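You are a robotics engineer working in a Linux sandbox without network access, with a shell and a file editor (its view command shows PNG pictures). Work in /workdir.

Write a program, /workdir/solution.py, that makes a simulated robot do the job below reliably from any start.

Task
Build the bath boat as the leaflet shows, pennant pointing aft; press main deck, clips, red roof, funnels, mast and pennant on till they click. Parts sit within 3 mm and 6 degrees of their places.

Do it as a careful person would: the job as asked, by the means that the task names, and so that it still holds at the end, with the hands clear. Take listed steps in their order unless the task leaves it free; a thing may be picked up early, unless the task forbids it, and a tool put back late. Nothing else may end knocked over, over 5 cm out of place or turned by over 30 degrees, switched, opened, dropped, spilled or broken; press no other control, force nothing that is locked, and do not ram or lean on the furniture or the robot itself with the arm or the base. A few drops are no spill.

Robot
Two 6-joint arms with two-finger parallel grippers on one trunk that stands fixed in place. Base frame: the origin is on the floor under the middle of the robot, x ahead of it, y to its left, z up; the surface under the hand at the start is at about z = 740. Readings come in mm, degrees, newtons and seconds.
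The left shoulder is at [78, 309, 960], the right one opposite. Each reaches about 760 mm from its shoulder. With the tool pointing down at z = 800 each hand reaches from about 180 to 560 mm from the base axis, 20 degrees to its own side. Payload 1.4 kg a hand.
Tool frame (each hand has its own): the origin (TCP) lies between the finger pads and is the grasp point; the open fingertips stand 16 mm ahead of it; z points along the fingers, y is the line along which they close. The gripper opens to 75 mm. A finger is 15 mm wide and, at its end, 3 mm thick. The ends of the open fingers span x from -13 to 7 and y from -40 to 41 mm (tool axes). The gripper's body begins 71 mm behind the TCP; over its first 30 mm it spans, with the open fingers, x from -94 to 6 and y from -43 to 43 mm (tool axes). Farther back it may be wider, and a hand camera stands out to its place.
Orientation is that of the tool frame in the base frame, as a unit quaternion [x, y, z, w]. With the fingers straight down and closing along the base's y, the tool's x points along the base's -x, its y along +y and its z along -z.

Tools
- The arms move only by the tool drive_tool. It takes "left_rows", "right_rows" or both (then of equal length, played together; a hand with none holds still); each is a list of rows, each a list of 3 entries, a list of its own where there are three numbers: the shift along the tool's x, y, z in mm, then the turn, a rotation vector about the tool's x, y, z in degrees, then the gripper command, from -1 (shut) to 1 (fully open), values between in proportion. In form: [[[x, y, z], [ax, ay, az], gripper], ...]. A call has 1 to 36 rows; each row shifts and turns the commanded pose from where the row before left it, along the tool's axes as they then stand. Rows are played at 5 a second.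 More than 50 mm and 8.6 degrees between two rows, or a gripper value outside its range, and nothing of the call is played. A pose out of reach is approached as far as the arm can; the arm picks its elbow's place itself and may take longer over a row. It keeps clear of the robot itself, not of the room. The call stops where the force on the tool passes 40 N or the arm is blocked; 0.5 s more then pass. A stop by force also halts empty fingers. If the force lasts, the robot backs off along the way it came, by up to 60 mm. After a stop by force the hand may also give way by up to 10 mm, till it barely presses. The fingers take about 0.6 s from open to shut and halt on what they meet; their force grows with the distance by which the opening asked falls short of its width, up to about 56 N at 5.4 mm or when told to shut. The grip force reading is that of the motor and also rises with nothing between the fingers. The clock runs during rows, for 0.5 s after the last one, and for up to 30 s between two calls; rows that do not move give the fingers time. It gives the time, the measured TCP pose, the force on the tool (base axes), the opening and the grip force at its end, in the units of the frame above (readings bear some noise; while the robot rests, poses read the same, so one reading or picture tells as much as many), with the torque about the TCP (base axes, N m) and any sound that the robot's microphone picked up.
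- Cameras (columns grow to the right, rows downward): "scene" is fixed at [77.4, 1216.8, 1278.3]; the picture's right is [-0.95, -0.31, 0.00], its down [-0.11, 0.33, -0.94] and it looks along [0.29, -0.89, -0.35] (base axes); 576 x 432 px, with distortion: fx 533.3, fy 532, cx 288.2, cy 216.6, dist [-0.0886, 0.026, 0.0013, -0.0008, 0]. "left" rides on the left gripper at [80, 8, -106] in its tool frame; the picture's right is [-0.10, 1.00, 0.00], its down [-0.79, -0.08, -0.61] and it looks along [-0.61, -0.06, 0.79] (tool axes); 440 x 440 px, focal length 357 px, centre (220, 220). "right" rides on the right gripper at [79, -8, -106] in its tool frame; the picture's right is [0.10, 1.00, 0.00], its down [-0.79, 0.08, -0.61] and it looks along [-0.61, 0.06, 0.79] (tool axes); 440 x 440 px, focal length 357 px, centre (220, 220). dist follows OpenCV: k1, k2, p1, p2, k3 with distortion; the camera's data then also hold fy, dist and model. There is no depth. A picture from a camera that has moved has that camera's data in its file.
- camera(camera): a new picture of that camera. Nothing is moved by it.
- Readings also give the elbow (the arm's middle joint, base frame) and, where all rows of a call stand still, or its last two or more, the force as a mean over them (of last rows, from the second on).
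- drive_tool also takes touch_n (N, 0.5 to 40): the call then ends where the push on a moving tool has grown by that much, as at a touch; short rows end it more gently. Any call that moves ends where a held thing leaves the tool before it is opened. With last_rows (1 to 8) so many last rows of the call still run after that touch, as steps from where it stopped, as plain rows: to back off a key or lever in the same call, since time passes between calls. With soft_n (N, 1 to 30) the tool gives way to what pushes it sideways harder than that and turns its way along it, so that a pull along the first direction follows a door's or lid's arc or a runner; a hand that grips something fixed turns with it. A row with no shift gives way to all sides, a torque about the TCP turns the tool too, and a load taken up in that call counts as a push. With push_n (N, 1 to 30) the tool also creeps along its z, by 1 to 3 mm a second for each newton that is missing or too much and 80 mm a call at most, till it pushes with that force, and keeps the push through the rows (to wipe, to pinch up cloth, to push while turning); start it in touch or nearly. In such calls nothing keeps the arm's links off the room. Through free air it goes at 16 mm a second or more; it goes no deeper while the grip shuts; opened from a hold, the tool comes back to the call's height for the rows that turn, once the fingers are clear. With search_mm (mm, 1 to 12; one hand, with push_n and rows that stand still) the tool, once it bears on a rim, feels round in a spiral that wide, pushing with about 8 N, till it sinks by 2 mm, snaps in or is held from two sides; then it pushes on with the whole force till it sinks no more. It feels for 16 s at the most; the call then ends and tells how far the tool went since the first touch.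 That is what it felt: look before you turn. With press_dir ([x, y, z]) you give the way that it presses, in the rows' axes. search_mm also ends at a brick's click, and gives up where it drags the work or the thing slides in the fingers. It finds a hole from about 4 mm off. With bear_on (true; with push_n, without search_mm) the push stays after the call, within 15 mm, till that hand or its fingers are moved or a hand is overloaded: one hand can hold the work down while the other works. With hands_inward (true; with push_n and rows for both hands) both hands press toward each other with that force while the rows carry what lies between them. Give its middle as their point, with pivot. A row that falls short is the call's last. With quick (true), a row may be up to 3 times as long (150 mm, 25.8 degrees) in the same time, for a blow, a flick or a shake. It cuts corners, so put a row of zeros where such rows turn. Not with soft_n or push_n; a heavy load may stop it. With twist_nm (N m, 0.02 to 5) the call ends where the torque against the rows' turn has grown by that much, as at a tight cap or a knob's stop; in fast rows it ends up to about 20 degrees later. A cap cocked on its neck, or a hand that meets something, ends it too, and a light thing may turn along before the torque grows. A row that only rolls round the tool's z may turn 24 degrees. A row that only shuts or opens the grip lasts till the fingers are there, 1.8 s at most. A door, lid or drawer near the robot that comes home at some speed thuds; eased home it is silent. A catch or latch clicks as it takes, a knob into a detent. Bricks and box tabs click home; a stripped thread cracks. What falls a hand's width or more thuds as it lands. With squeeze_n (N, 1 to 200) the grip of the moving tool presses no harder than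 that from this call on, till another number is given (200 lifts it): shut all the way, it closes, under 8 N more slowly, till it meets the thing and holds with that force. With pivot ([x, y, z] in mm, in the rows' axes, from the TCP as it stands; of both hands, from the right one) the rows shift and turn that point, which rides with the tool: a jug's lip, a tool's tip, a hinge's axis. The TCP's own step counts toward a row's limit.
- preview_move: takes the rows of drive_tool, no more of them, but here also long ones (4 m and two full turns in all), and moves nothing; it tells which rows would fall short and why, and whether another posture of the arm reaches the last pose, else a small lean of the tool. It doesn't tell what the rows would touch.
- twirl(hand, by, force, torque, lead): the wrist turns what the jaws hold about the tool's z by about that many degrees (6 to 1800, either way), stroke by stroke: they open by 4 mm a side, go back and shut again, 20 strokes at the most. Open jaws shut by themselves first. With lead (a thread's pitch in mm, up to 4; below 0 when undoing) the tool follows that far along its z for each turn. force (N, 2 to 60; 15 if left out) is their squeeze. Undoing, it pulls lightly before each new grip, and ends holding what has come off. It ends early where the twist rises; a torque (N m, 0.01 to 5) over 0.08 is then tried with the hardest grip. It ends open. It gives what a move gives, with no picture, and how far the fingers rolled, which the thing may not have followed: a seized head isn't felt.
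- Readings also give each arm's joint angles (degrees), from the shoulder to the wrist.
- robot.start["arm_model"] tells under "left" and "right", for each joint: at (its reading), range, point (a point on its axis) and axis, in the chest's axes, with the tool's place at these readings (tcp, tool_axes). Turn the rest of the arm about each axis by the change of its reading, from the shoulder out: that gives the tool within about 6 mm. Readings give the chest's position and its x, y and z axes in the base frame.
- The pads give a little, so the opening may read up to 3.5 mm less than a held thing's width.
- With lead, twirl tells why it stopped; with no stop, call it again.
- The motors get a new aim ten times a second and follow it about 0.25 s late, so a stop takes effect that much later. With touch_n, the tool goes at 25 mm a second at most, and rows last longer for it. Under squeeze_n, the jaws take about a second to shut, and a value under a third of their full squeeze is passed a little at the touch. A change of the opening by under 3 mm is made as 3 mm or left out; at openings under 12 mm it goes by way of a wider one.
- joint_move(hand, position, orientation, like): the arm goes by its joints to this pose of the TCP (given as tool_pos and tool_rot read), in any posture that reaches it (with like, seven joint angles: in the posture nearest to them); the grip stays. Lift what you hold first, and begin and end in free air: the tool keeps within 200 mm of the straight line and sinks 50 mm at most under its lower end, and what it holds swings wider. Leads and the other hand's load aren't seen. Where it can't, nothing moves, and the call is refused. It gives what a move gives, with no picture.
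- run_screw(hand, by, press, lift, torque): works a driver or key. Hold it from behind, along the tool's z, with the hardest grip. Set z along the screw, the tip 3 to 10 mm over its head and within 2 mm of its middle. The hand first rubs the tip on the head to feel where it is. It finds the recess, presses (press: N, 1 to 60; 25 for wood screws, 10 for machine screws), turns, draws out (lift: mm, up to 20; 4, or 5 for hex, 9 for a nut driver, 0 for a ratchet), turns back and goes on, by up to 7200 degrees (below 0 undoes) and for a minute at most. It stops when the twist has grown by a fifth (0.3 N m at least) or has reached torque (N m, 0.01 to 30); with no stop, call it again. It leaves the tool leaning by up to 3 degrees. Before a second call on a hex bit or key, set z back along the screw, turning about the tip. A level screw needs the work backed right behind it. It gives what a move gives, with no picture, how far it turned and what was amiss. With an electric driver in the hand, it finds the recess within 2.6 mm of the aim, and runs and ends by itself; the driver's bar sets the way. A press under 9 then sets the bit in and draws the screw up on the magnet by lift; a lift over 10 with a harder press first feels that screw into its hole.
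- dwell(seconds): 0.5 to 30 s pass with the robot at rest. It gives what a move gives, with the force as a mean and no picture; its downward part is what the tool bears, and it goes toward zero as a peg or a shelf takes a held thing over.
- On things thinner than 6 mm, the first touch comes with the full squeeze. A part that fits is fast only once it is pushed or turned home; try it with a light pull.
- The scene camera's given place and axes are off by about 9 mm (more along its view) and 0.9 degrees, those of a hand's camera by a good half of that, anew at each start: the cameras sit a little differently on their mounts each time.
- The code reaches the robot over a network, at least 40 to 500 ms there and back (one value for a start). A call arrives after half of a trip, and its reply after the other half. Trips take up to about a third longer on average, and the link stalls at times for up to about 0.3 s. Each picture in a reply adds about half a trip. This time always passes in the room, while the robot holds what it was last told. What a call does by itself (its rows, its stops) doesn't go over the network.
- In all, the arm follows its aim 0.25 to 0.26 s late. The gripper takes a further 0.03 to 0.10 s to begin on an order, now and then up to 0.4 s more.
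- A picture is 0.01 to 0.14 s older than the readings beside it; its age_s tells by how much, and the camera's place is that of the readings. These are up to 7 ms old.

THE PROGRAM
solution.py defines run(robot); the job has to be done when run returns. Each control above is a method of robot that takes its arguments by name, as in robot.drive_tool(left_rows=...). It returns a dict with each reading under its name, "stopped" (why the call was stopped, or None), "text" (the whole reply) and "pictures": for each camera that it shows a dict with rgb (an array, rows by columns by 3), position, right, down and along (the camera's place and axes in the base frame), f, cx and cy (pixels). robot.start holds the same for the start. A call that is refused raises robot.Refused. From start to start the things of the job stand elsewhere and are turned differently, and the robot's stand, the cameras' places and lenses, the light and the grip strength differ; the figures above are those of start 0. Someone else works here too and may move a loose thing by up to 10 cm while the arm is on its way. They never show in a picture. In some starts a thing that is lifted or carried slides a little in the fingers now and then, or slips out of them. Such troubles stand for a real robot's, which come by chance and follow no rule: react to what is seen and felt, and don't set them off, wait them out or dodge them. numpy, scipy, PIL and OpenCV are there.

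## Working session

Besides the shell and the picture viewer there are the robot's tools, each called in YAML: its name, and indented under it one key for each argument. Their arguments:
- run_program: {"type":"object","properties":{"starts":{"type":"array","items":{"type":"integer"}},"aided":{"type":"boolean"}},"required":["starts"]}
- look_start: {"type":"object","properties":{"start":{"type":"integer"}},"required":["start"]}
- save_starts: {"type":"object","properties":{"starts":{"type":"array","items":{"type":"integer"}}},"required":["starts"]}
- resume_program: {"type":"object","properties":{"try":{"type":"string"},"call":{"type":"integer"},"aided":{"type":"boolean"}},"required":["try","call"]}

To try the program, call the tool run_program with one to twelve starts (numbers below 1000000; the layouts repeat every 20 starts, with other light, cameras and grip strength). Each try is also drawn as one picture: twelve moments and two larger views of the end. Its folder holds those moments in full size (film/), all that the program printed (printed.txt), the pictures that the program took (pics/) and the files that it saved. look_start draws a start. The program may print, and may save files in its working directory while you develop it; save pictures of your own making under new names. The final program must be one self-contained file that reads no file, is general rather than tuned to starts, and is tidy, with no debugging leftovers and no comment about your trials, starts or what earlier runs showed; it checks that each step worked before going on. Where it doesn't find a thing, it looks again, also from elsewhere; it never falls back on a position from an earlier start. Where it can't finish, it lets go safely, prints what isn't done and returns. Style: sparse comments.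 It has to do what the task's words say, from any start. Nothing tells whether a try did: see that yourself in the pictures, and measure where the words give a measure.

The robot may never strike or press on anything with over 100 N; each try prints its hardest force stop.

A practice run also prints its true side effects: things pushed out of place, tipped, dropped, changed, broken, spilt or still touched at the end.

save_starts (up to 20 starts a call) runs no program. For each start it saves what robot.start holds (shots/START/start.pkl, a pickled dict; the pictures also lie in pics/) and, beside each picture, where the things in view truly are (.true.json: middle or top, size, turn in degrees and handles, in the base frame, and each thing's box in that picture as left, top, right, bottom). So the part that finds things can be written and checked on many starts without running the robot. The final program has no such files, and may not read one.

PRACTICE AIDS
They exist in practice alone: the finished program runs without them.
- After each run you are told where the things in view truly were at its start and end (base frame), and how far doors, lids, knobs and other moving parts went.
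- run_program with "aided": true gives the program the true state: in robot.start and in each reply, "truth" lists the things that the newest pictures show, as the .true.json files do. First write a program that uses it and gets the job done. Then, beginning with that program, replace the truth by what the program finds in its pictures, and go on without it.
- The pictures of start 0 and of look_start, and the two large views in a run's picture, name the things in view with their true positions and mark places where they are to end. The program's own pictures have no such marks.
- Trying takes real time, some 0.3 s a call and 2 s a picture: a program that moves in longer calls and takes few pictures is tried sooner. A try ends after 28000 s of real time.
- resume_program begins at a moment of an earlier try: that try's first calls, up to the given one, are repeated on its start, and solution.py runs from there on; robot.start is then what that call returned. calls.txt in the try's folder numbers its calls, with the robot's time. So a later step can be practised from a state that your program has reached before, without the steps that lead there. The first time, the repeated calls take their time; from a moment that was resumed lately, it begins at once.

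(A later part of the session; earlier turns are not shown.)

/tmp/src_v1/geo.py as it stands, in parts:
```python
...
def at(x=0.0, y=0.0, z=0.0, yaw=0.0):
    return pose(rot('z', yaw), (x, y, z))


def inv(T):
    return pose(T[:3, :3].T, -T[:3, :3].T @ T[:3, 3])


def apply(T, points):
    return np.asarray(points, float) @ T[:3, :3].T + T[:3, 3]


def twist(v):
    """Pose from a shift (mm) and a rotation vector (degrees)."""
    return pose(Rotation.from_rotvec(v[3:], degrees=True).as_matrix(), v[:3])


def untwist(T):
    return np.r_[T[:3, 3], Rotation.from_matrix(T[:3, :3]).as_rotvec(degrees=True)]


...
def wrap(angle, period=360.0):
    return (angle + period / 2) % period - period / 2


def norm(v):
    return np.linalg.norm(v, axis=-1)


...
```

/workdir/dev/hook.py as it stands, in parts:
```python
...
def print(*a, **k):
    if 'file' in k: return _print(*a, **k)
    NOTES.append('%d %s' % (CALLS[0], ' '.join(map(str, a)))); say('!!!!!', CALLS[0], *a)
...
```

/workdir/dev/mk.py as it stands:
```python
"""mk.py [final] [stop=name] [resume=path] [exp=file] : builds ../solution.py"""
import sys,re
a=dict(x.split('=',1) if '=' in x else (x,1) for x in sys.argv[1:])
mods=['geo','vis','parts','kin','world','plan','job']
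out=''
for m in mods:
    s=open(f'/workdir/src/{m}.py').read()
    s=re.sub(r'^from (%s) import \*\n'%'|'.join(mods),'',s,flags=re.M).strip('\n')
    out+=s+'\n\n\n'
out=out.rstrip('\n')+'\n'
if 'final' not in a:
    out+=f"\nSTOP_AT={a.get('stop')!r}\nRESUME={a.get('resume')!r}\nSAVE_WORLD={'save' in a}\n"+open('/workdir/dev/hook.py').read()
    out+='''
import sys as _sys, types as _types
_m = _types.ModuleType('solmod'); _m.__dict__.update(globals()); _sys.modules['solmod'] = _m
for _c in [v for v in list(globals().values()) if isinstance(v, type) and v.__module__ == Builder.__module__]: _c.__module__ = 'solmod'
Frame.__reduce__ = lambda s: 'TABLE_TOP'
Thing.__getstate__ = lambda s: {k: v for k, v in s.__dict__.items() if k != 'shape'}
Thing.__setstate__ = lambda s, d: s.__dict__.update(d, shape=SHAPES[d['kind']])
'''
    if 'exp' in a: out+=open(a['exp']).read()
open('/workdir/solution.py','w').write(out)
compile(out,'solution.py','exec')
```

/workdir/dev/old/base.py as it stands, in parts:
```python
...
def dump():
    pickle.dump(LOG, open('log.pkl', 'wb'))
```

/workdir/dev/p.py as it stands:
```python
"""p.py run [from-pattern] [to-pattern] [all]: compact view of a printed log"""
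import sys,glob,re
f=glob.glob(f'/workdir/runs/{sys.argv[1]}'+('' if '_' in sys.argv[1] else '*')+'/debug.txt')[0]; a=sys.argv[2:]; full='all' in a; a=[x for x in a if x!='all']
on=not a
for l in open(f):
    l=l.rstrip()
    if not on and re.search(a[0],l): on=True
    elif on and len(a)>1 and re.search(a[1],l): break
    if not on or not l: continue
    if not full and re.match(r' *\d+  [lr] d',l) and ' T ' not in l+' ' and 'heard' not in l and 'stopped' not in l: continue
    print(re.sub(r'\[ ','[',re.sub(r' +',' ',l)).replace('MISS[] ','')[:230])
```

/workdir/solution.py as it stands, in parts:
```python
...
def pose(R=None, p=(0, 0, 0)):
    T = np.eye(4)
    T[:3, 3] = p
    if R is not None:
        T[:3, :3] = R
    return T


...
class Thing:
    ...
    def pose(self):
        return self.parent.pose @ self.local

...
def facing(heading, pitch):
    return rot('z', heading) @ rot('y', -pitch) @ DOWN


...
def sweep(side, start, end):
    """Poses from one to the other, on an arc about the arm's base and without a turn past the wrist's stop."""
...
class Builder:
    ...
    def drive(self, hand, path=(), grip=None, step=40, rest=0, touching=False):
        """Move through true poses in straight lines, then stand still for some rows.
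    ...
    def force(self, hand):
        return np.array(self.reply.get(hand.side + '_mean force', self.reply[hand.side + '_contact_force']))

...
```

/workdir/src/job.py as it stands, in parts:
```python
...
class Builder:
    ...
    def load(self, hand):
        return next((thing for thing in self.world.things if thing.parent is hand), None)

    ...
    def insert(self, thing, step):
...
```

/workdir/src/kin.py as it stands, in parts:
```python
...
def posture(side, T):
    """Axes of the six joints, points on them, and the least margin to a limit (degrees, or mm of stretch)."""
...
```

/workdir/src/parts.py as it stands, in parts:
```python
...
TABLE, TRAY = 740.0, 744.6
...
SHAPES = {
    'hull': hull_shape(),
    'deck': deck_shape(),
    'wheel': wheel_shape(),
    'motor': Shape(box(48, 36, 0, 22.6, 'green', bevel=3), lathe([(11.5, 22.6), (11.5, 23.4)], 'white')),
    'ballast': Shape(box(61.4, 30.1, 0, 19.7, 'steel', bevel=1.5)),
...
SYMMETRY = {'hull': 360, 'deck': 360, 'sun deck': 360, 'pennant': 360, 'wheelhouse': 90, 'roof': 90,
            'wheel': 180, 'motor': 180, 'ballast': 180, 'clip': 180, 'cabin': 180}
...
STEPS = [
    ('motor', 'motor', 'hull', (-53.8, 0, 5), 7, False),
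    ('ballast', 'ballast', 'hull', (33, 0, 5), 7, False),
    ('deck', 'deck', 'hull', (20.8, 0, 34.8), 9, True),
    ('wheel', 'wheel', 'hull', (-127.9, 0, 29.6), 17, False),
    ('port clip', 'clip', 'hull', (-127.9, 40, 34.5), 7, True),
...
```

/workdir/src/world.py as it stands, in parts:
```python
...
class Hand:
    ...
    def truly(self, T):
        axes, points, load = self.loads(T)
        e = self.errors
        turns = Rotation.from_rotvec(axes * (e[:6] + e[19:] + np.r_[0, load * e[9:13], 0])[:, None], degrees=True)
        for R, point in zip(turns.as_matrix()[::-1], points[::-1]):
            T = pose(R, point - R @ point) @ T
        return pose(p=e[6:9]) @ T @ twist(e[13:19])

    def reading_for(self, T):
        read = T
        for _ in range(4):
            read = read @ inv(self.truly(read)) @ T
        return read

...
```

```bash
cd /workdir; cat > dev/t10.py <<'E'
"""joint stiffness from logged pushes"""
import sys; sys.path.insert(0,'/workdir/src'); sys.path.insert(0,'/workdir/dev')
from dbg import *
np.set_printoptions(precision=2,suppress=True,linewidth=200)
rows=[]
for d in sorted(x for a in sys.argv[1:] for x in glob.glob(f'/workdir/runs/{a}*')):
    for side,aim,read,F,M,call in pickle.load(open(d+'/push.pkl','rb')):
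        axes,pts,_=posture(side,read); J=np.c_[np.cross(axes,read[:3,3]-pts),axes].T
        dx=np.r_[(aim-read)[:3,3],Rotation.from_matrix(aim[:3,:3]@read[:3,:3].T).as_rotvec()]
        dq=np.degrees(np.linalg.solve(J,dx)); tau=-J.T@np.r_[F,np.array(M)*1000]/1000
        if norm(F)>6 and norm(dx[:3])<30: rows.append((int(d.split('start')[1]),side=='left',*dq,*tau,*F,*dx[:3]))
A=np.array(rows); print(len(A))
for j in range(6):
    q,t=A[:,2+j],A[:,8+j]; k=(t@t)/(q@t); ok=np.abs(q-t/k)<3*np.std(q-t/k); k=(t[ok]@t[ok])/(q[ok]@t[ok])
    print(j,'k Nm/deg %.3f'%k,'tau sd %.2f'%t.std(),'dq sd %.2f resid %.2f'%(q.std(),np.std((q-t/k)[ok])),'per start',np.array([(t[m]@t[m])/(q[m]@t[m]) for s in np.unique(A[:,0]) for m in [ok&(A[:,0]==s)]]))
pickle.dump(A,open('/tmp/push.pkl','wb'))
E
export OMP_NUM_THREADS=1 OPENBLAS_NUM_THREADS=1; python3 dev/t10.py 016
```

```text
228
0 k Nm/deg 7.576 tau sd 0.44 dq sd 0.13 resid 0.12 per start [ 4.46  4.46 18.71 28.91 93.57 33.48 18.15 -5.35]
1 k Nm/deg 8.016 tau sd 2.83 dq sd 0.39 resid 0.20 per start [7.01 8.39 9.07 8.22 7.15 6.86 7.62 8.04]
2 k Nm/deg 7.913 tau sd 1.58 dq sd 0.30 resid 0.28 per start [ 8.16  5.5  15.35  6.23  6.88  8.8   5.96  6.58]
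3 k Nm/deg 1.172 tau sd 0.45 dq sd 0.79 resid 0.66 per start [ 0.42  0.79 -2.33  2.05  1.2   0.84  0.63  0.73]
4 k Nm/deg 0.624 tau sd 0.23 dq sd 0.55 resid 0.35 per start [0.35 0.34 4.39 1.4  0.52 0.81 0.43 0.86]
5 k Nm/deg 3.584 tau sd 0.10 dq sd 0.24 resid 0.20 per start [ 0.29  0.74 -2.55  1.43  3.53  1.5   6.57  0.99]
```

```bash
cd /workdir; cat > dev/t10.py <<'E'
"""joint stiffness from logged pushes"""
import sys; sys.path.insert(0,'/workdir/src'); sys.path.insert(0,'/workdir/dev')
from dbg import *
np.set_printoptions(precision=2,suppress=True,linewidth=200)
rows=[]
for d in sorted(x for a in sys.argv[1:] for x in glob.glob(f'/workdir/runs/{a}*')):
    first=None; last=-9
    for side,aim,read,F,M,call in pickle.load(open(d+'/push.pkl','rb')):
        axes,pts,_=posture(side,read); J=np.c_[np.cross(axes,read[:3,3]-pts),axes].T
        dx=np.r_[(aim-read)[:3,3],Rotation.from_matrix(aim[:3,:3]@read[:3,:3].T).as_rotvec()]
        dq=np.degrees(np.linalg.solve(J,dx)); tau=-J.T@np.r_[F,np.array(M)*1000]/1000
        if call-last>2 or side!=first[0]: first=(side,dq,tau,F,dx)
        elif norm(F-first[3])>8 and norm(dx[:3])<40: rows.append((int(d.split('start')[1]),side=='left',*(dq-first[1]),*(tau-first[2]),*(F-first[3]),*(dx-first[4])[:3]))
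        last=call
A=np.array(rows); print(len(A))
for j in range(6):
    q,t=A[:,2+j],A[:,8+j]; ok=np.ones(len(q),bool)
    for _ in range(3): k=(q[ok]@t[ok])/(q[ok]@q[ok]); ok=np.abs(t-q*k)<2.5*np.std((t-q*k)[ok])
    print(j,'k Nm/deg %.3f'%k,'rev %.3f'%((t[ok]@t[ok])/(q[ok]@t[ok])),'tau sd %.2f'%t.std(),'dq sd %.2f resid %.2f'%(q.std(),np.std((t-q*k)[ok])),ok.sum(),'per start',np.array([(q[m]@t[m])/(q[m]@q[m]) for s in np.unique(A[:,0]) for m in [ok&(A[:,0]==s)]]))
pickle.dump(A,open('/tmp/push.pkl','wb'))
print(A[np.argsort(-abs(A[:,5]))[:14]])
E
export OMP_NUM_THREADS=1 OPENBLAS_NUM_THREADS=1; python3 dev/t10.py 016 014
```

```text
267
0 k Nm/deg 2.012 rev 10.400 tau sd 0.57 dq sd 0.12 resid 0.48 261 per start [ 2.39  2.72  3.36 -0.11 -1.29  1.5  -0.62 -0.68]
1 k Nm/deg 7.297 rev 7.719 tau sd 3.23 dq sd 0.43 resid 1.26 254 per start [7.1  7.72 7.85 7.47 8.75 6.61 7.59 6.71]
2 k Nm/deg 4.611 rev 6.472 tau sd 1.87 dq sd 0.51 resid 1.51 244 per start [4.49 4.18 4.66 5.47 2.52 5.57 4.69 5.84]
3 k Nm/deg 0.236 rev 0.621 tau sd 0.91 dq sd 1.58 resid 0.49 241 per start [0.13 0.33 0.27 0.33 0.95 0.02 0.31 0.2 ]
4 k Nm/deg 0.197 rev 0.328 tau sd 0.22 dq sd 0.84 resid 0.14 265 per start [0.22 0.16 0.17 0.51 0.44 0.32 0.08 1.02]
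5 k Nm/deg 0.141 rev 0.632 tau sd 0.10 dq sd 0.25 resid 0.06 251 per start [ 0.19  0.06  0.16  0.13 -0.69 -0.12  0.16  0.34]
[[  0.     0.     0.22   0.56   0.25   7.21   3.4   -0.8    0.14   5.45   3.13   1.3    0.61  -0.02  -1.95  -2.21  13.32 -18.84 -25.63 -17.83]
 [  0.     0.     0.15  -0.54  -0.05   5.4    1.57   0.12  -0.41  -3.04  -0.84   0.72   0.04   0.06   2.8    4.   -10.9  -13.61 -15.01  -4.15]
 [  0.     0.     0.29   0.65   0.31   5.16   2.86  -0.61   0.     5.05   2.93   1.01   0.58  -0.01  -1.86  -1.81  12.86 -14.65 -19.74 -14.5 ]
 [  0.     0.     0.35   1.08   0.12   5.02   2.99  -0.61   0.11   6.81   3.24   0.78   0.72  -0.06  -4.28  -4.33  18.69 -14.14 -19.23 -16.35]
 [  1.     0.     0.07   0.81  -0.18   3.92   0.88  -0.08   0.19   5.94   3.61   1.25   0.31   0.    -0.11  -0.54  10.3  -12.39  -8.61 -16.17]
 [  1.     0.     0.12   1.01  -0.72   3.88   3.68  -0.41   0.87   4.82   2.8    0.74   0.79   0.05  -0.32  -1.78   8.65  -5.63  -8.82 -17.29]
 [  0.     0.     0.23   0.56   0.25   3.7    2.05  -0.48   0.32   4.07   2.48   0.77   0.28   0.02  -0.85  -1.87  10.49 -11.02 -14.38 -10.63]
 [  2.     0.     0.01  -1.07  -0.82   3.7    0.05   0.17   0.01  -8.91  -4.71  -0.29  -0.24   0.07   0.92   1.35 -18.1   -4.74  -6.52  10.37]
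 [  1.     0.     0.13   0.81  -0.38   3.61   0.93  -0.05   0.04   5.67   3.72   1.4    0.28  -0.01   1.1    0.56   9.6  -10.82  -7.23 -14.07]
 [  3.     0.    -0.01   0.58   0.74   3.59   0.04   0.21  -0.48   6.2    3.87   1.47   0.24  -0.08  -0.89   0.49  10.95 -14.88  -8.9  -20.23]
 [  2.     0.     0.01   1.16   0.73   3.54  -0.24  -0.1    0.7    8.86   4.64   0.86  -0.24   0.08  -2.98  -2.99  17.1  -18.51  -8.7  -21.74]
 [  0.     0.     0.22   0.83   0.13   3.53   2.04  -0.49   0.17   4.59   2.71   0.82   0.45  -0.03  -1.45  -1.91  12.   -10.35 -13.94 -11.56]
 [  2.     0.    -0.01   0.98   0.6    3.42  -0.37   0.    -0.26   7.2    3.7    0.85   0.04   0.01  -3.3   -1.71  13.81 -15.77  -9.52 -20.77]
 [  1.     0.     0.11   0.81   0.38   3.34   1.05   0.01   0.38   7.62   4.76   1.68   0.28   0.     0.6   -0.4   13.07 -12.97  -8.9  -18.57]]
```

```bash
cd /workdir; cat > dev/mkexp.sh <<'E'
#!/bin/bash
# mkexp.sh file : final build plus a file that overrides run()
cd /workdir; python3 dev/mk.py final; cat $1 >> solution.py
E
chmod +x dev/mkexp.sh; cat > /tmp/exp.py <<'E'
import pickle
def run(robot):
    b = Builder(robot); out = []; rng = np.random.default_rng(0)
    K = np.array([7, 7.5, 5.5, .23, .2, .2])
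    for side, sg in (('left', 1), ('right', -1)):
        hand = b.world.hands[side]
        for h, p in ((0, 10), (-50, 28)):
            T = pose(facing(sg*h, p), (340, sg*40, 800))
            b.drive(hand, sweep(side, hand.pose, T), -1.0)
            while b.force(hand)[2] < 7:
                b.drive(hand, [pose(p=(0,0,-3)) @ b.aims.get(side, hand.read)], rest=2, touching=True)
            axes, pts, _ = posture(side, hand.read); J = np.c_[np.cross(axes, hand.read[:3,3]-pts), axes].T
            a0 = b.aims[side]; r0 = hand.read
            for k in range(14):
                F = np.r_[rng.uniform(-3,3,2), -rng.uniform(6,16), 0,0, rng.uniform(-60,60)] * (k>0)
                dq = J.T @ F / 1000 / K; d = J @ np.radians(dq)
                aim = pose(Rotation.from_rotvec(d[3:]).as_matrix() @ a0[:3,:3], a0[:3,3] + d[:3])
                b.drive(hand, [aim], step=5, rest=2, touching=True)
                Fs = []
                for _ in range(3):
                    b.drive(hand, rest=5, touching=True); Fs.append(np.r_[b.force(hand), b.reply[side+'_wrist_torque']])
                out.append((side, h, aim, hand.read, np.mean(Fs, 0), F, np.array(b.reply[side+'_joint angles'])))
            b.drive(hand, [a0], step=8, touching=True); b.drive(hand, [pose(p=(0,0,60)) @ a0])
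        b.drive(hand, sweep(side, hand.pose, pose(facing(0,5),(300,375*sg,930))))
    pickle.dump(out, open('k.pkl','wb'))
E
dev/mkexp.sh /tmp/exp.py
```

```text
(no output)
```

run_program:
  starts: [0,1,2]
  aided: true

```text
start 0: the program crashed; ended at 18 s after 13 calls; force stops 0; side effects: none; picture: runs/019_start0/film.png
truly, at the start (base frame, mm): boat hull middle [522.0, 53.0, 762.0], turned -91.0 degrees; ballast weight middle [423.0, 450.0, 755.0], turned -90.0 degrees; clockwork motor middle [423.0, 365.0, 757.0], turned -90.0 degrees; paddle wheel middle [450.0, 272.0, 775.0], turned -90.0 degrees; saloon cabin middle [500.0, 450.0, 760.0], turned -90.0 degrees; sun deck middle [645.0, -170.0, 757.0], turned -90.0 degrees; wheelhouse middle [645.0, -265.0, 758.0], turned -90.0 degrees; life ring middle [570.0, -340.0, 749.0], turned -90.0 degrees; funnel crown middle [495.0, -150.0, 752.0], turned -90.0 degrees; funnel crown middle [495.0, -210.0, 752.0], turned -90.0 degrees; blue sailor middle [423.0, -330.0, 767.0], turned -90.0 degrees; green sailor middle [423.0, -160.0, 767.0], turned -90.0 degrees; orange sailor middle [423.0, -245.0, 767.0], turned -90.0 degrees; boat deck middle [627.0, 363.0, 755.0], turned -90.0 degrees; axle clip middle [530.0, 385.0, 756.0], turned -90.0 degrees; axle clip middle [530.0, 325.0, 756.0], turned -90.0 degrees
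truly, at the end (base frame, mm): boat hull middle [522.0, 53.0, 762.0], turned -91.0 degrees; ballast weight middle [423.0, 450.0, 755.0], turned -90.0 degrees; clockwork motor middle [423.0, 365.0, 757.0], turned -90.0 degrees; paddle wheel middle [450.0, 272.0, 775.0], turned -90.0 degrees; saloon cabin middle [500.0, 450.0, 760.0], turned -90.0 degrees; sun deck middle [645.0, -170.0, 757.0], turned -90.0 degrees; wheelhouse middle [645.0, -265.0, 758.0], turned -90.0 degrees; life ring middle [570.0, -340.0, 749.0], turned -90.0 degrees; funnel crown middle [495.0, -150.0, 752.0], turned -90.0 degrees; funnel crown middle [495.0, -210.0, 752.0], turned -90.0 degrees; blue sailor middle [423.0, -330.0, 767.0], turned -90.0 degrees; orange sailor middle [423.0, -245.0, 767.0], turned -90.0 degrees; boat deck middle [627.0, 363.0, 755.0], turned -90.0 degrees; axle clip middle [530.0, 385.0, 756.0], turned -90.0 degrees; axle clip middle [530.0, 325.0, 756.0], turned -90.0 degrees; wheelhouse roof middle [645.0, -340.0, 751.0], turned -90.0 degrees
Traceback (most recent call last):
  File "solution.py", line 1341, in run
    b.drive(hand, [pose(p=(0,0,-3)) @ b.aims.get(side, hand.read)], rest=2, touching=True)
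    ~~~~~~~^^^^^^^^^^^^^^^^^^^^^^^^^^^^^^^^^^^^^^^^^^^^^^^^^^^^^^^^^^^^^^^^^^^^^^^^^^^^^^^
  File "solution.py", line 1070, in drive
    move = untwist(inv(here) @ target)
  File "solution.py", line 39, in untwist
    return np.r_[T[:3, 3], Rotation.from_matrix(T[:3, :3]).as_rotvec(degrees=True)]
                           ~~~~~~~~~~~~~~~~~~~~^^^^^^^^^^^
  File "scipy/spatial/transform/_rotation.pyx", line 1143, in scipy.spatial.transform._rotation.Rotation.from_matrix
ValueError: Non-positive determinant (left-handed or null coordinate frame) in rotation matrix 0: [[0. 0. 0.]
 [0. 0. 0.]
 [0. 0. 0.]].

start 1: the program crashed; ended at 18 s after 12 calls; force stops 0; side effects: none; picture: runs/019_start1/film.png
truly, at the start (base frame, mm): boat hull middle [532.0, 59.0, 762.0], turned -88.0 degrees; ballast weight middle [423.0, 450.0, 755.0], turned -90.0 degrees; clockwork motor middle [423.0, 365.0, 757.0], turned -90.0 degrees; paddle wheel middle [450.0, 272.0, 775.0], turned -90.0 degrees; saloon cabin middle [500.0, 450.0, 760.0], turned -90.0 degrees; sun deck middle [645.0, -170.0, 757.0], turned -90.0 degrees; wheelhouse middle [645.0, -265.0, 758.0], turned -90.0 degrees; life ring middle [570.0, -340.0, 749.0], turned -90.0 degrees; funnel crown middle [495.0, -150.0, 752.0], turned -90.0 degrees; funnel crown middle [495.0, -210.0, 752.0], turned -90.0 degrees; blue sailor middle [423.0, -330.0, 767.0], turned -90.0 degrees; green sailor middle [423.0, -160.0, 767.0], turned -90.0 degrees; orange sailor middle [423.0, -245.0, 767.0], turned -90.0 degrees; boat deck middle [627.0, 363.0, 755.0], turned -90.0 degrees; axle clip middle [530.0, 385.0, 756.0], turned -90.0 degrees; axle clip middle [530.0, 325.0, 756.0], turned -90.0 degrees
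truly, at the end (base frame, mm): boat hull middle [532.0, 59.0, 762.0], turned -88.0 degrees; ballast weight middle [423.0, 450.0, 755.0], turned -90.0 degrees; clockwork motor middle [423.0, 365.0, 757.0], turned -90.0 degrees; paddle wheel middle [450.0, 272.0, 775.0], turned -90.0 degrees; saloon cabin middle [500.0, 450.0, 760.0], turned -90.0 degrees; sun deck middle [645.0, -170.0, 757.0], turned -90.0 degrees; wheelhouse middle [645.0, -265.0, 758.0], turned -90.0 degrees; life ring middle [570.0, -340.0, 749.0], turned -90.0 degrees; funnel crown middle [495.0, -150.0, 752.0], turned -90.0 degrees; funnel crown middle [495.0, -210.0, 752.0], turned -90.0 degrees; blue sailor middle [423.0, -330.0, 767.0], turned -90.0 degrees; green sailor middle [423.0, -160.0, 767.0], turned -90.0 degrees; orange sailor middle [423.0, -245.0, 767.0], turned -90.0 degrees; boat deck middle [627.0, 363.0, 755.0], turned -90.0 degrees; axle clip middle [530.0, 385.0, 756.0], turned -90.0 degrees; axle clip middle [530.0, 325.0, 756.0], turned -90.0 degrees
Traceback (most recent call last):
  File "solution.py", line 1341, in run
    b.drive(hand, [pose(p=(0,0,-3)) @ b.aims.get(side, hand.read)], rest=2, touching=True)
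    ~~~~~~~^^^^^^^^^^^^^^^^^^^^^^^^^^^^^^^^^^^^^^^^^^^^^^^^^^^^^^^^^^^^^^^^^^^^^^^^^^^^^^^
  File "solution.py", line 1070, in drive
    move = untwist(inv(here) @ target)
  File "solution.py", line 39, in untwist
    return np.r_[T[:3, 3], Rotation.from_matrix(T[:3, :3]).as_rotvec(degrees=True)]
                           ~~~~~~~~~~~~~~~~~~~~^^^^^^^^^^^
  File "scipy/spatial/transform/_rotation.pyx", line 1143, in scipy.spatial.transform._rotation.Rotation.from_matrix
ValueError: Non-positive determinant (left-handed or null coordinate frame) in rotation matrix 0: [[1.66081181e-65 1.61913736e-62 6.30546123e-65]
 [1.61913736e-62 1.57850864e-59 6.14723944e-62]
 [6.30546123e-65 6.14723944e-62 2.39394019e-64]].

start 2: the program crashed; ended at 15 s after 12 calls; force stops 0; side effects: none; picture: runs/019_start2/film.png
truly, at the start (base frame, mm): boat hull middle [567.0, 56.0, 762.0], turned -96.0 degrees; ballast weight middle [423.0, 450.0, 755.0], turned -90.0 degrees; clockwork motor middle [423.0, 365.0, 757.0], turned -90.0 degrees; paddle wheel middle [450.0, 272.0, 775.0], turned -90.0 degrees; saloon cabin middle [500.0, 450.0, 760.0], turned -90.0 degrees; sun deck middle [645.0, -170.0, 757.0], turned -90.0 degrees; wheelhouse middle [645.0, -265.0, 758.0], turned -90.0 degrees; life ring middle [570.0, -340.0, 749.0], turned -90.0 degrees; funnel crown middle [495.0, -150.0, 752.0], turned -90.0 degrees; funnel crown middle [495.0, -210.0, 752.0], turned -90.0 degrees; green sailor middle [423.0, -160.0, 767.0], turned -90.0 degrees; orange sailor middle [423.0, -245.0, 767.0], turned -90.0 degrees; boat deck middle [627.0, 363.0, 755.0], turned -90.0 degrees; axle clip middle [530.0, 385.0, 756.0], turned -90.0 degrees; axle clip middle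 [530.0, 325.0, 756.0], turned -90.0 degrees; wheelhouse roof middle [645.0, -340.0, 751.0], turned -90.0 degrees
truly, at the end (base frame, mm): boat hull middle [567.0, 56.0, 762.0], turned -96.0 degrees; ballast weight middle [423.0, 450.0, 755.0], turned -90.0 degrees; clockwork motor middle [423.0, 365.0, 757.0], turned -90.0 degrees; paddle wheel middle [450.0, 272.0, 775.0], turned -90.0 degrees; saloon cabin middle [500.0, 450.0, 760.0], turned -90.0 degrees; sun deck middle [645.0, -170.0, 757.0], turned -90.0 degrees; wheelhouse middle [645.0, -265.0, 758.0], turned -90.0 degrees; life ring middle [570.0, -340.0, 749.0], turned -90.0 degrees; funnel crown middle [495.0, -150.0, 752.0], turned -90.0 degrees; funnel crown middle [495.0, -210.0, 752.0], turned -90.0 degrees; green sailor middle [423.0, -160.0, 767.0], turned -90.0 degrees; orange sailor middle [423.0, -245.0, 767.0], turned -90.0 degrees; boat deck middle [627.0, 363.0, 755.0], turned -90.0 degrees; axle clip middle [530.0, 385.0, 756.0], turned -90.0 degrees; axle clip middle [530.0, 325.0, 756.0], turned -90.0 degrees; wheelhouse roof middle [645.0, -340.0, 751.0], turned -90.0 degrees
Traceback (most recent call last):
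  File "solution.py", line 1341, in run
    b.drive(hand, [pose(p=(0,0,-3)) @ b.aims.get(side, hand.read)], rest=2, touching=True)
    ~~~~~~~^^^^^^^^^^^^^^^^^^^^^^^^^^^^^^^^^^^^^^^^^^^^^^^^^^^^^^^^^^^^^^^^^^^^^^^^^^^^^^^
  File "solution.py", line 1070, in drive
    move = untwist(inv(here) @ target)
  File "solution.py", line 39, in untwist
    return np.r_[T[:3, 3], Rotation.from_matrix(T[:3, :3]).as_rotvec(degrees=True)]
                           ~~~~~~~~~~~~~~~~~~~~^^^^^^^^^^^
  File "scipy/spatial/transform/_rotation.pyx", line 1143, in scipy.spatial.transform._rotation.Rotation.from_matrix
ValueError: Non-positive determinant (left-handed or null coordinate frame) in rotation matrix 0: [[ 0.13117564  0.06107652  1.6258932 ]
 [ 0.06107652  1.02512826  0.76538619]
 [ 1.6258932   0.76538619 20.15265896]].
```

```bash
cd /workdir; python3 - <<'E'
import re
s=open('src/world.py').read()
s=s.replace("            read = read @ inv(self.truly(read)) @ T\n","            read = read @ twist(untwist(inv(self.truly(read)) @ T))\n")
open('src/world.py','w').write(s)
E
dev/mkexp.sh /tmp/exp.py
```

```text
(no output)
```

run_program:
  starts: [0,2]
  aided: true

```text
start 0: the program ran to its end; ended at 458 s after 301 calls; force stops 0; side effects: none; picture: runs/020_start0/film.png
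truly, at the start (base frame, mm): boat hull middle [522.0, 53.0, 762.0], turned -91.0 degrees; ballast weight middle [423.0, 450.0, 755.0], turned -90.0 degrees; clockwork motor middle [423.0, 365.0, 757.0], turned -90.0 degrees; paddle wheel middle [450.0, 272.0, 775.0], turned -90.0 degrees; saloon cabin middle [500.0, 450.0, 760.0], turned -90.0 degrees; sun deck middle [645.0, -170.0, 757.0], turned -90.0 degrees; wheelhouse middle [645.0, -265.0, 758.0], turned -90.0 degrees; life ring middle [570.0, -340.0, 749.0], turned -90.0 degrees; funnel crown middle [495.0, -150.0, 752.0], turned -90.0 degrees; funnel crown middle [495.0, -210.0, 752.0], turned -90.0 degrees; blue sailor middle [423.0, -330.0, 767.0], turned -90.0 degrees; green sailor middle [423.0, -160.0, 767.0], turned -90.0 degrees; orange sailor middle [423.0, -245.0, 767.0], turned -90.0 degrees; boat deck middle [627.0, 363.0, 755.0], turned -90.0 degrees; axle clip middle [530.0, 385.0, 756.0], turned -90.0 degrees; axle clip middle [530.0, 325.0, 756.0], turned -90.0 degrees
truly, at the end (base frame, mm): boat hull middle [522.0, 53.0, 762.0], turned -91.0 degrees; ballast weight middle [423.0, 450.0, 755.0], turned -90.0 degrees; clockwork motor middle [423.0, 365.0, 757.0], turned -90.0 degrees; paddle wheel middle [450.0, 272.0, 775.0], turned -90.0 degrees; saloon cabin middle [500.0, 450.0, 760.0], turned -90.0 degrees; sun deck middle [645.0, -170.0, 757.0], turned -90.0 degrees; wheelhouse middle [645.0, -265.0, 758.0], turned -90.0 degrees; funnel crown middle [495.0, -150.0, 752.0], turned -90.0 degrees; funnel crown middle [495.0, -210.0, 752.0], turned -90.0 degrees; blue sailor middle [423.0, -330.0, 767.0], turned -90.0 degrees; green sailor middle [423.0, -160.0, 767.0], turned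 -90.0 degrees; orange sailor middle [423.0, -245.0, 767.0], turned -90.0 degrees; boat deck middle [627.0, 363.0, 755.0], turned -90.0 degrees; axle clip middle [530.0, 385.0, 756.0], turned -90.0 degrees; axle clip middle [530.0, 325.0, 756.0], turned -90.0 degrees; funnel middle [570.0, -150.0, 778.0], turned -90.0 degrees

start 2: the program ran to its end; ended at 448 s after 296 calls; force stops 0; side effects: none; picture: runs/020_start2/film.png
truly, at the start (base frame, mm): boat hull middle [567.0, 56.0, 762.0], turned -96.0 degrees; ballast weight middle [423.0, 450.0, 755.0], turned -90.0 degrees; clockwork motor middle [423.0, 365.0, 757.0], turned -90.0 degrees; paddle wheel middle [450.0, 272.0, 775.0], turned -90.0 degrees; saloon cabin middle [500.0, 450.0, 760.0], turned -90.0 degrees; sun deck middle [645.0, -170.0, 757.0], turned -90.0 degrees; wheelhouse middle [645.0, -265.0, 758.0], turned -90.0 degrees; life ring middle [570.0, -340.0, 749.0], turned -90.0 degrees; funnel crown middle [495.0, -150.0, 752.0], turned -90.0 degrees; funnel crown middle [495.0, -210.0, 752.0], turned -90.0 degrees; green sailor middle [423.0, -160.0, 767.0], turned -90.0 degrees; orange sailor middle [423.0, -245.0, 767.0], turned -90.0 degrees; boat deck middle [627.0, 363.0, 755.0], turned -90.0 degrees; axle clip middle [530.0, 385.0, 756.0], turned -90.0 degrees; axle clip middle [530.0, 325.0, 756.0], turned -90.0 degrees; wheelhouse roof middle [645.0, -340.0, 751.0], turned -90.0 degrees
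truly, at the end (base frame, mm): boat hull middle [567.0, 56.0, 762.0], turned -96.0 degrees; ballast weight middle [423.0, 450.0, 755.0], turned -90.0 degrees; clockwork motor middle [423.0, 365.0, 757.0], turned -90.0 degrees; paddle wheel middle [450.0, 272.0, 775.0], turned -90.0 degrees; saloon cabin middle [500.0, 450.0, 760.0], turned -90.0 degrees; sun deck middle [645.0, -170.0, 757.0], turned -90.0 degrees; wheelhouse middle [645.0, -265.0, 758.0], turned -90.0 degrees; life ring middle [570.0, -340.0, 749.0], turned -90.0 degrees; funnel crown middle [495.0, -150.0, 752.0], turned -90.0 degrees; funnel crown middle [495.0, -210.0, 752.0], turned -90.0 degrees; blue sailor middle [423.0, -330.0, 767.0], turned -90.0 degrees; green sailor middle [423.0, -160.0, 767.0], turned -90.0 degrees; orange sailor middle [423.0, -245.0, 767.0], turned -90.0 degrees; boat deck middle [627.0, 363.0, 755.0], turned -90.0 degrees; axle clip middle [530.0, 385.0, 756.0], turned -90.0 degrees; axle clip middle [530.0, 325.0, 756.0], turned -90.0 degrees
```

```bash
cd /workdir; cat > /tmp/a.py <<'E'
import sys; sys.path.insert(0,'/workdir/src')
from kin import *
import pickle,glob
np.set_printoptions(precision=2,suppress=True,linewidth=200)
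for f in sorted(glob.glob('/workdir/runs/020*/k.pkl')):
    O=pickle.load(open(f,'rb'))
    for g in range(0,len(O),14):
        Q=[];Tq=[];Fw=[];Fr=[];P=[]
        for side,h,aim,read,W,F,q in O[g:g+14]:
            axes,pts,_=posture(side,read); J=np.c_[np.cross(axes,read[:3,3]-pts),axes].T
            dx=np.r_[(aim-read)[:3,3],Rotation.from_matrix(aim[:3,:3]@read[:3,:3].T).as_rotvec()]
            Q.append(np.degrees(np.linalg.solve(J,dx))); Tq.append(-J.T@(W*[1,1,1,1e3,1e3,1e3])/1000); Fw.append(F[:3]); Fr.append(W[:3]); P.append(read[:3,3])
        Q=np.array(Q);Tq=np.array(Tq);Q-=Q.mean(0);Tq-=Tq.mean(0); k=(Q*Tq).sum(0)/(Q*Q).sum(0)
        E=(np.array(Fr)-Fr[0]+Fw)[1:]
        print(f[-12:-6],side[0],h,'k',k,'res',(Tq-Q*k).std(0),'Ferr',E.mean(0),E.std(0),'moved',np.ptp(P,axis=0))
E
python3 /tmp/a.py
```

```text
start0 l 0 k [0.64 6.52 2.64 0.25 0.2  0.17] res [0.43 0.72 1.1  0.26 0.05 0.05] Ferr [ 2.56 -1.48 -2.11] [0.91 0.89 0.82] moved [2.9 3.7 1.4]
start0 l -50 k [0.8  6.41 2.68 0.2  0.2  0.08] res [0.29 1.62 0.84 0.14 0.03 0.02] Ferr [-1.25  1.02  2.57] [1.19 1.44 2.37] moved [6.7 6.5 7.3]
start0 r 0 k [1.82 4.15 0.75 0.25 0.19 0.17] res [0.47 0.86 1.03 0.23 0.08 0.04] Ferr [ 1.18  0.27 -3.1 ] [0.94 1.11 1.9 ] moved [3.3 3.5 1.4]
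start0 r -50 k [2.48 8.58 2.1  0.19 0.21 0.16] res [0.49 0.84 0.63 0.15 0.07 0.02] Ferr [-0.81 -1.97 -0.83] [1.06 0.78 1.61] moved [5.3 5.3 4.2]
start2 l 0 k [2.22 4.95 1.06 0.21 0.19 0.17] res [0.27 0.6  1.04 0.3  0.05 0.04] Ferr [-1.69  2.02 -4.28] [1.11 0.9  1.38] moved [4.8 4.1 2.4]
start2 l -50 k [2.68 3.82 2.29 0.18 0.23 0.14] res [0.36 1.35 0.72 0.11 0.04 0.03] Ferr [-0.48  0.6  -0.88] [0.75 0.83 1.43] moved [6.8 6.1 7.9]
start2 r 0 k [1.79 5.13 1.36 0.18 0.2  0.16] res [0.45 1.   1.   0.23 0.03 0.04] Ferr [-0.31  0.07 -2.27] [0.95 1.14 1.01] moved [3.5 3.4 1.6]
start2 r -50 k [3.23 9.54 3.21 0.18 0.19 0.14] res [0.24 1.07 0.74 0.12 0.05 0.02] Ferr [ 0.66 -0.03 -1.71] [1.22 1.34 2.66] moved [5.3 5.3 3.9]
```

```bash
cd /workdir; cat > dev/te.py <<'E'
"""te.py runs : true places of the parts on the boat at the end (aided runs), in the hull's frame, minus the planned ones"""
import sys; sys.path.insert(0,'/workdir/src'); sys.path.insert(0,'/workdir/dev')
from dbg import *
import collections,os
np.set_printoptions(precision=1,suppress=True,linewidth=200)
N={'clockwork motor':'motor','ballast weight':'ballast','boat deck':'deck','paddle wheel':'wheel','axle clip':'clip','saloon cabin':'cabin','wheelhouse roof':'roof','funnel crown':'crown'}
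P={'hull':np.eye(4)}
for n,k,b,p,*_ in STEPS: P[n]=P[b]@at(*p)
R=collections.defaultdict(list)
for d in sorted(x for a in sys.argv[1:] for x in glob.glob(f'/workdir/runs/{a}*')):
    rel=collections.defaultdict(list)
    for call,L in pickle.load(open(d+'/truth.pkl','rb')):
        L=L['things'] if isinstance(L,dict) else L; h=[t for t in L if t['name']=='boat hull']
        if not h or h[0]['tilt']>0: continue
        H=at(*h[0]['centre'][:2],TABLE,h[0]['yaw'])@at(-SHAPES['hull'].centre[0])
        for t in L:
            k=N.get(t['name'],t['name'])
            for n,kind,*_ in STEPS:
                if kind==k:
                    e=apply(inv(H),t['centre'])-apply(P[n],SHAPES[k].centre)
                    if norm(e)<6: rel[n].append(np.r_[e,wrap(t['yaw']-h[0]['yaw']) if k in SYMMETRY else 0,t['tilt'] if k!='wheel' else 0])
    for n,v in rel.items(): R[n].append(np.median(v[-8:],0))
for n,v in R.items(): print('%-17s'%n,len(v),'mean',np.mean(v,0),'worst',np.abs(v).max(0))
E
export OMP_NUM_THREADS=1 OPENBLAS_NUM_THREADS=1; python3 dev/te.py 016_start[013567]; sed -n 1,40p dev/refine.py
```

```text
motor             6 mean [-0.3 -0.2  0.3  0.2  0. ] worst [0.6 1.  0.3 1.  0. ]
ballast           3 mean [0.6 0.2 0.2 0.  0. ] worst [0.6 0.4 0.2 0.  0. ]
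deck              6 mean [ 0.2 -0.1  0.3 -0.2  0. ] worst [0.2 0.4 0.4 1.  0. ]
wheel             6 mean [ 0.3 -0.   0.4  0.   0. ] worst [1.4 2.  0.4 0.  0. ]
port clip         6 mean [ 0.  -0.2  1.   0.2  0. ] worst [1. 1. 1. 1. 0.]
starboard clip    4 mean [-0.4 -0.6  1.  -0.2  0. ] worst [0.5 1.  1.  1.  0. ]
cabin             6 mean [ 0.3 -0.  -0.6  0.   0. ] worst [0.8 1.  0.6 1.  0. ]
sun deck          6 mean [-0.  -0.  -0.1  0.   0. ] worst [1.8 1.  0.1 1.  0. ]
life ring         6 mean [-0.1 -0.  -0.7  0.   0. ] worst [1.6 1.  0.7 0.  0. ]
wheelhouse        4 mean [-0.4  0.  -0.6 -0.5  0. ] worst [1.4 1.2 0.6 1.  0. ]
roof              2 mean [ 0.1  0.2  0.6 -1.   0. ] worst [0.6 1.  1.1 1.  0. ]
orange sailor     6 mean [-0.1 -0.7 -0.5  0.   0. ] worst [0.7 1.  0.5 0.  0. ]
green sailor      6 mean [ 1.6 -1.6 -0.5  0.   0. ] worst [2.4 2.3 0.5 0.  0. ]
blue sailor       6 mean [ 1.8  1.2 -0.5  0.   0. ] worst [3.3 2.6 0.5 0.  0. ]
port crown        5 mean [-0.1  0.   0.2  0.   0. ] worst [0.6 0.1 0.2 0.  0. ]
starboard crown   5 mean [ 0.1 -0.2  0.2  0.   0.7] worst [0.6 1.  0.2 0.  1.5]
port funnel       1 mean [-0.4  0.   0.2  0.   0. ] worst [0.4 0.  0.2 0.  0. ]
"""refine.py kind run... : fits the numeric literals of one shape in src/parts.py to logged looks (prints suggestions)"""
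import sys; sys.path.insert(0,'/workdir/src'); sys.path.insert(0,'/workdir/dev')
import pickle,glob,ast,re
from dbg import *
import parts
kind=sys.argv[1]; runs=[a for a in sys.argv[2:] if '=' not in a]; opt=dict(a.split('=') for a in sys.argv[2:] if '=' in a)
src=open('/workdir/src/parts.py').read(); tree=ast.parse(src)
D=next(n for n in tree.body if isinstance(n,ast.Assign) and getattr(n.targets[0],'id','')=='SHAPES').value
expr=next(v for k,v in zip(D.keys,D.values) if k.value==kind)
fn=next((n for n in tree.body if isinstance(n,ast.FunctionDef) and isinstance(expr,ast.Call) and getattr(expr.func,'id','')==n.name),None)
node=fn or expr
lits=[n for n in ast.walk(node) if isinstance(n,ast.Constant) and type(n.value) in (int,float) and n.value!=0]
lits.sort(key=lambda n:(n.lineno,n.col_offset))
def build():
    ns=dict(vars(parts))
    if fn: exec(compile(ast.fix_missing_locations(ast.Module([fn],[])),'x','exec'),ns)
    return eval(compile(ast.Expression(expr),'x','eval'),ns)
S0=build(); groups={}
for n in lits:
    v=n.value; n.value=v+0.01
    try:
        S=build(); ok=S.V.shape==S0.V.shape and (np.abs(S.V-S0.V).max()<0.025 and np.abs(S.V-S0.V).max()>0.002 or np.abs(S.bevel-S0.bevel).max()>0)
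    except Exception: ok=False
    n.value=v
    if ok: groups.setdefault(v,[]).append(n)
G=list(groups.values()); x0=np.array(list(groups),float); x=x0.copy()
def shape_at(x):
    for g,v in zip(G,x):
        for n in g: n.value=float(v)
    return build()
looks=[]
for r in runs:
    for i,l in enumerate(load_log(r)):
        if 'C' not in l: continue
        for k,(kd,T) in l['things'].items():
            if kd==kind or (kind.endswith('sailor') and kd.endswith('sailor') and 0):
                X=apply(inv(l['C'])@T,S0.skin[::20]); vis=in_frame(project(X))&(X[:,2]>30)
                if vis.mean()>(0.25 if S0.radius>100 else 0.8) and X[vis,2].mean()<float(opt.get('far',260)): looks.append((r,i,l,k))
rng=np.random.default_rng(0); looks=[looks[i] for i in sorted(rng.permutation(len(looks))[:int(opt.get('n',45))])]
views=[]
```

```bash
cd /workdir; export OMP_NUM_THREADS=1 OPENBLAS_NUM_THREADS=1; grep -n -E "== (green sailor|blue sailor)" -A14 runs/016_start5/debug.txt | grep LOOK | cut -c1-150; time python3 dev/refine.py deck 016_start5 016_start1 016_start7 2>&1 | tail -8
```

```text
379- 346 LOOK#104 r hull:62 deck:76 funne:90 green:74 crown:81 orang:66 crown:68 MISS[]     0.4s
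382- 349 LOOK#105 r hull:54 deck:72 green:68 crown:56 crown:86 funne:90 MISS[]     0.3s
385- 352 LOOK#106 r green:67 hull:66 deck:45 funne:88 crown:84 cabin:50 crown:57 MISS[] slip[-0.7 -0.1 -0.3 -0.3 -0.7  0.1]    0.4s
387- 354 LOOK#107 r green:62 hull:94 deck:63 sun:50 roof:70 wheel:68 life:58 clip:80 MISS[] slip[-0.1  0.   0.1  0.1 -0.1 -0. ] rel [ 0.4  0.2 23.3 -0
389- 356 LOOK#108 r green:64 hull:92 deck:52 sun:51 roof:76 wheel:52 life:64 clip:80 MISS[] slip[-0.1 -0.   0.1  0.1 -0.1 -0. ] rel [ 0.2  0.4  9.1 -0
403- 367 LOOK#111 r funne:94 blue:73 penna:83 funne:82 crown:83 crown:86 MISS[]     0.3s
406- 370 LOOK#112 r mast:89 blue:71 penna:70 crown:92 MISS[]     0.2s
409- 373 LOOK#113 r blue:60 mast:85 penna:86 crown:83 crown:95 MISS[] slip[-0.4  0.  -0.2 -0.   0.1  0. ]    0.3s
411- 375 LOOK#114 r blue:60 hull:81 deck:49 sun:43 cabin:93 wheel:66 roof:68 wheel:71 life:52 green:54 clip:52 clip:69 MISS[] slip[ 0.   0.  -0.   0.1
413- 377 LOOK#115 r blue:60 hull:79 deck:54 sun:48 cabin:93 wheel:58 roof:64 wheel:72 life:54 green:56 MISS[] slip[-0.1  0.   0.   0.  -0.1 -0. ] rel 
scores 45 [0.57 0.71 0.77]
scores 45 [0.56 0.71 0.77]
scores 45 [0.59 0.73 0.79]
scores 45 [0.6  0.75 0.79]
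deck 116.8>116.5  50.8>50.7  32.9>32.6?  76.8>76.4?  40.1>39.8  105.4>105.7?  21.9>21.4?  116.1>115.8  6.7>6.9  14.2>14.4  4.3>4.4  8.8>9.2  11.7>11.8  99.6>98.6  29.6>28.8  65.2>65.0  33.2>33.1  28>27.9  4.8>4.8  15.4>15.4  98.1>98.0  3.4>3.2  14.4>14.6?  68.2>68.3  41.2>41.1  19.7>19.7  32>31.9  1.3>1.5?
real	0m22.970s
user	0m21.897s
sys	0m1.029s
```

```bash
cd /workdir; python3 dev/p.py 016_start6 '== pennant' '== port crown' | cut -c1-170; python3 dev/p.py 016_start5 '== mast' '== port crown' | grep -v LOOK | cut -c1-130
```

```text
===== pennant call 438 t 589.9
 grasp pennant 18 right yaw 78 pitch 10 spin 0 at [0. 0. 4.] gap 2.3 thing [507.1 -319.8 744.3] -87.1 tilt 0 0.1s
 440 LOOK#125 r penna:80 crown:92 crown:88 0.2s
 443 LOOK#126 r penna:78 crown:91 0.2s
 446 LOOK#127 r penna:66 slip[0.1 0.1 0.2 -0. -0.3 -0.1] 0.2s
 448 LOOK#128 r penna:66 hull:75 deck:69 sun:68 roof:60 wheel:87 funne:82 mast:78 funne:75 orang:75 green:85 slip[-0. -0. 0.1 0. -0. -0.1] rel [-3.3 0.2 31.5 0. 0.2 0.1] 
 450 LOOK#129 r penna:67 hull:73 deck:62 sun:67 wheel:73 roof:62 mast:80 funne:84 funne:76 orang:72 green:77 slip[-0.1 -0. 0.1 -0. -0. -0.1] rel [-0.4 -2.1 17.1 0. 0.2 0.
 456 r d[0.2 0. -3.4] e[0.2 0. 3.8] F[1 1 10] o12.5 T rel [-0.2 0.3 10.3 0.2 0.1 0.1]
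 457 r d[-1.9 -0.8 -3.4] e[-1.6 -0.7 9.9] F[0 -1 27] o12.5 T rel [0.7 -1.5 6.9 0.2 -0. -0.1]
 458 LOOK#130 r penna:60 hull:68 deck:65 sun:66 mast:78 wheel:70 roof:62 funne:73 funne:77 orang:74 slip[-0. 0. 0.1 -0. 0. -0.1] rel [-0.6 0.7 9.7 0.7 0.3 -0.2] 0.7s
 459 r d[-1.5 -1.9 -4.3] e[-0.9 -1.6 11.5] F[-1 -1 33] o12.8 T rel [1.5 -0.9 5.4 0.4 -0.2 -0.8]
 460 r d[0.4 -0.4 -0.7] e[-0.5 -2. 13.8] F[-3 -2 37] o12.8 T rel [2. -0.6 4.7 0.2 -0.4 -0.7]
 461 r d[1.4 1.2 3.9] e[0.9 -0.8 9.2] F[-3 -2 25] o12.8 T rel [0.7 0.9 8.6 0.6 -0.2 -0.8]
 462 r d[-2.1 -0.6 -9.4] e F[1 -1 2] o27.8 T
 465 LOOK#131 r hull:72 deck:61 sun:62 wheel:75 roof:72 wheel:66 funne:82 mast:78 funne:79 orang:74 blue:66 green:72 MISS['pennant 18'] 0.7s
 PLACED pennant [0. 0. 0. 0. 0. 0.] click False hull [326.4 20. 742.7] -90.1
===== mast call 388 t 484.5
 grasp mast 15 right yaw 7 pitch 15 spin 0 at [0. 0. 32.] gap 7.7 thing [564.4 -277.7 744.7] -83.0 tilt 0 0.2s
 402 r d[0.8 -0.2 -8.8] e[0.8 -0.2 0. ] F[-1 -1 1] o10.8 T rel [0.5 0.8 4.1 0.3 0.2 -0.2]
 403 r d[0.1 0.2 -4.5] e[1. 0. 2.6] F[0 0 11] o10.8 T rel [0.3 1. -0.4 0.3 0.2 -0.1]
 405 r d[0.3 -0. -0.9] e[1.3 0.6 5.4] F[-1 -3 17] o10.8 T rel [-0.3 1.1 -0.5 0.2 0. -0.1]
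 406 r d[-0.3 -1.1 -1.4] e[1. -0.4 7.1] F[-2 -1 24] o10.8 T rel [0.8 0.8 -1.9 0.2 0. -0.1] {'heard': 'snap'}
 407 r d[0.6 0.8 1.8] e[1.6 0.4 0.4] F[1 0 1] o10.8 T rel [-0.1 1.4 -0.1 0.3 0. -0.2]
 408 r d[-0.7 -0.7 -0.9] e F[1 1 0] o26.0 T
 PLACED mast [-0. 0.2 -0.1 0.4 -0.2 -0. ] click True hull [323.3 14.4 742.6] -90.2
===== port funnel call 411 t 512.7
 grasp funnel 16 right yaw 65 pitch 30 spin 0 at [0. 0. 24.] gap 6.2 thing [564.2 -152. 744.5] -99.8 tilt 0 0.6s
 432 r d[-0.2 0.8 -6.9] e[-0.2 0.8 1.1] F[-1 -1 1] o19.2 T rel [-1.4 0.4 6.2 0.1 0.1 -0.1]
 433 r d[0.2 0.7 -6.1] e[-0. 1.5 3. ] F[0 0 5] o19.2 T rel [-2.1 0.7 0.1 0.2 0.3 -0.1]
 435 r d[-0.4 0.2 -1.1] e[-0.2 1.8 5.1] F[-1 -2 12] o19.2 T rel [-2.3 0.4 -0.9 0.1 0.4 -0.1]
 436 r d[-0. 0.3 -0.6] e[-0.2 2. 7.4] F[-2 -4 19] o19.2 T rel [-2.8 0.3 -1.5 -0.1 0.7 -0.3]
 437 r d[-0. -0. -1.6] e[-0.2 2. 8.9] F[-5 -5 22] o19.2 T rel [-2.9 0.3 -3. -0.1 0.8 -0.2] {'heard': 'snap'}
 438 r d[1.4 0.4 3.1] e[1.1 2.4 0.4] F[0 -1 -2] o19.2 T rel [-3.1 1.8 0. 0.3 0.6 0. ]
 439 r d[-1.4 -2.1 -0.3] e F[1 1 -1] o34.0 T
 PLACED port funnel [-0.3 0. -0. 0.2 0.3 0. ] click True hull [323.4 14. 742.6] -89.5
===== starboard funnel call 442 t 548.0
 grasp funnel 17 right yaw 48 pitch 25 spin 0 at [0. 0. 24.] gap 6.1 thing [564.5 -212.4 744.5] -86.8 tilt 0 0.4s
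 458 r d[1.3 0.9 -7.4] e[1.3 0.9 0.8] F[0 0 2] o19.2 T rel [-0.7 1.8 5.8 0.1 0.4 -0.1]
 459 r d[0.4 0. -5.8] e[1.7 0.9 3. ] F[-2 -1 8] o19.2 T rel [-0.7 2.2 0. 0.1 0.4 -0.1]
 461 r d[-0.6 -0.3 -1.8] e[0.7 1. 4.8] F[-2 -1 15] o19.2 T rel [-1. 0.8 -1.1 0.1 0.6 -0. ] {'heard': 'snap'}
 462 r d[0.4 0.3 1.2] e[1.1 1.3 0.6] F[0 1 -1] o19.2 T rel [-1.3 1.1 0.2 0.1 0.6 0. ]
 463 r d[0.1 -0.4 -0.4] e F[-2 -2 0] o34.0 T
 PLACED starboard funnel [-0.4 0.3 0.3 0.5 0.4 0. ] click True hull [323.8 13.6 742.6] -89.7
===== pennant call 466 t 578.2
 grasp pennant 18 right yaw 77 pitch 10 spin 0 at [0. 0. 4.] gap 2.3 thing [489.4 -323. 744.4] -88.4 tilt 0 0.1s
 483 r d[1.1 1.4 -6.6] e[1.1 1.4 1. ] F[0 0 2] o12.8 T rel [-1.3 1. 7.5 0.6 0.4 -0.3]
 484 r d[0.3 -0.5 -8.4] e[1.4 0.9 2. ] F[2 2 7] o12.8 T rel [-0.8 1.4 -1. 0.7 0.4 -0.3]
 486 r d[0.3 -0.5 -1.5] e[1.3 1. 3.7] F[0 2 10] o12.8 T rel [-1.3 1.3 -2.3 0.7 0.7 -0.3] {'heard': 'snap'}
 487 r d[-0.3 0.3 1.2] e[1. 1.3 -0.6] F[-3 -1 -2] o12.8 T rel [-1.5 1. -1.1 0.6 0.7 -0.3]
 488 r d[0.5 -0. -0.1] e F[-2 -1 0] o27.6 T
 PLACED pennant [-0. 0.4 -0.1 -0.3 0.2 -0.3] click True hull [324.3 12.9 742.6] -89.7
```

```bash
cd /workdir; python3 - <<'E'
import json,glob
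seen=set()
for f in sorted(glob.glob('shots/*/pics/*.true.json')+glob.glob('shots/*/*.true.json')):
    d=json.load(open(f)); L=d['things'] if isinstance(d,dict) else d
    for t in L:
        if 'tray' in t['name'] or 'leaf' in t['name']:
            k=(t['name'],tuple(t.get('centre',t.get('top'))))
            if k not in seen: seen.add(k); print(f.split('/')[1],{a:b for a,b in t.items() if a not in('box',)})
import pickle
for f in sorted(glob.glob('runs/01[456]*/truth.pkl')):
    for c,L in pickle.load(open(f,'rb')):
        for t in (L['things'] if isinstance(L,dict) else L):
            if 'tray' in t['name'] or 'leaf' in t['name']:
                k=(t['name'],tuple(t.get('centre',t.get('top'))))
                if k not in seen: seen.add(k); print(f.split('/')[1],{a:b for a,b in t.items() if a not in('box',)})
E
```

```text
(no output)
```

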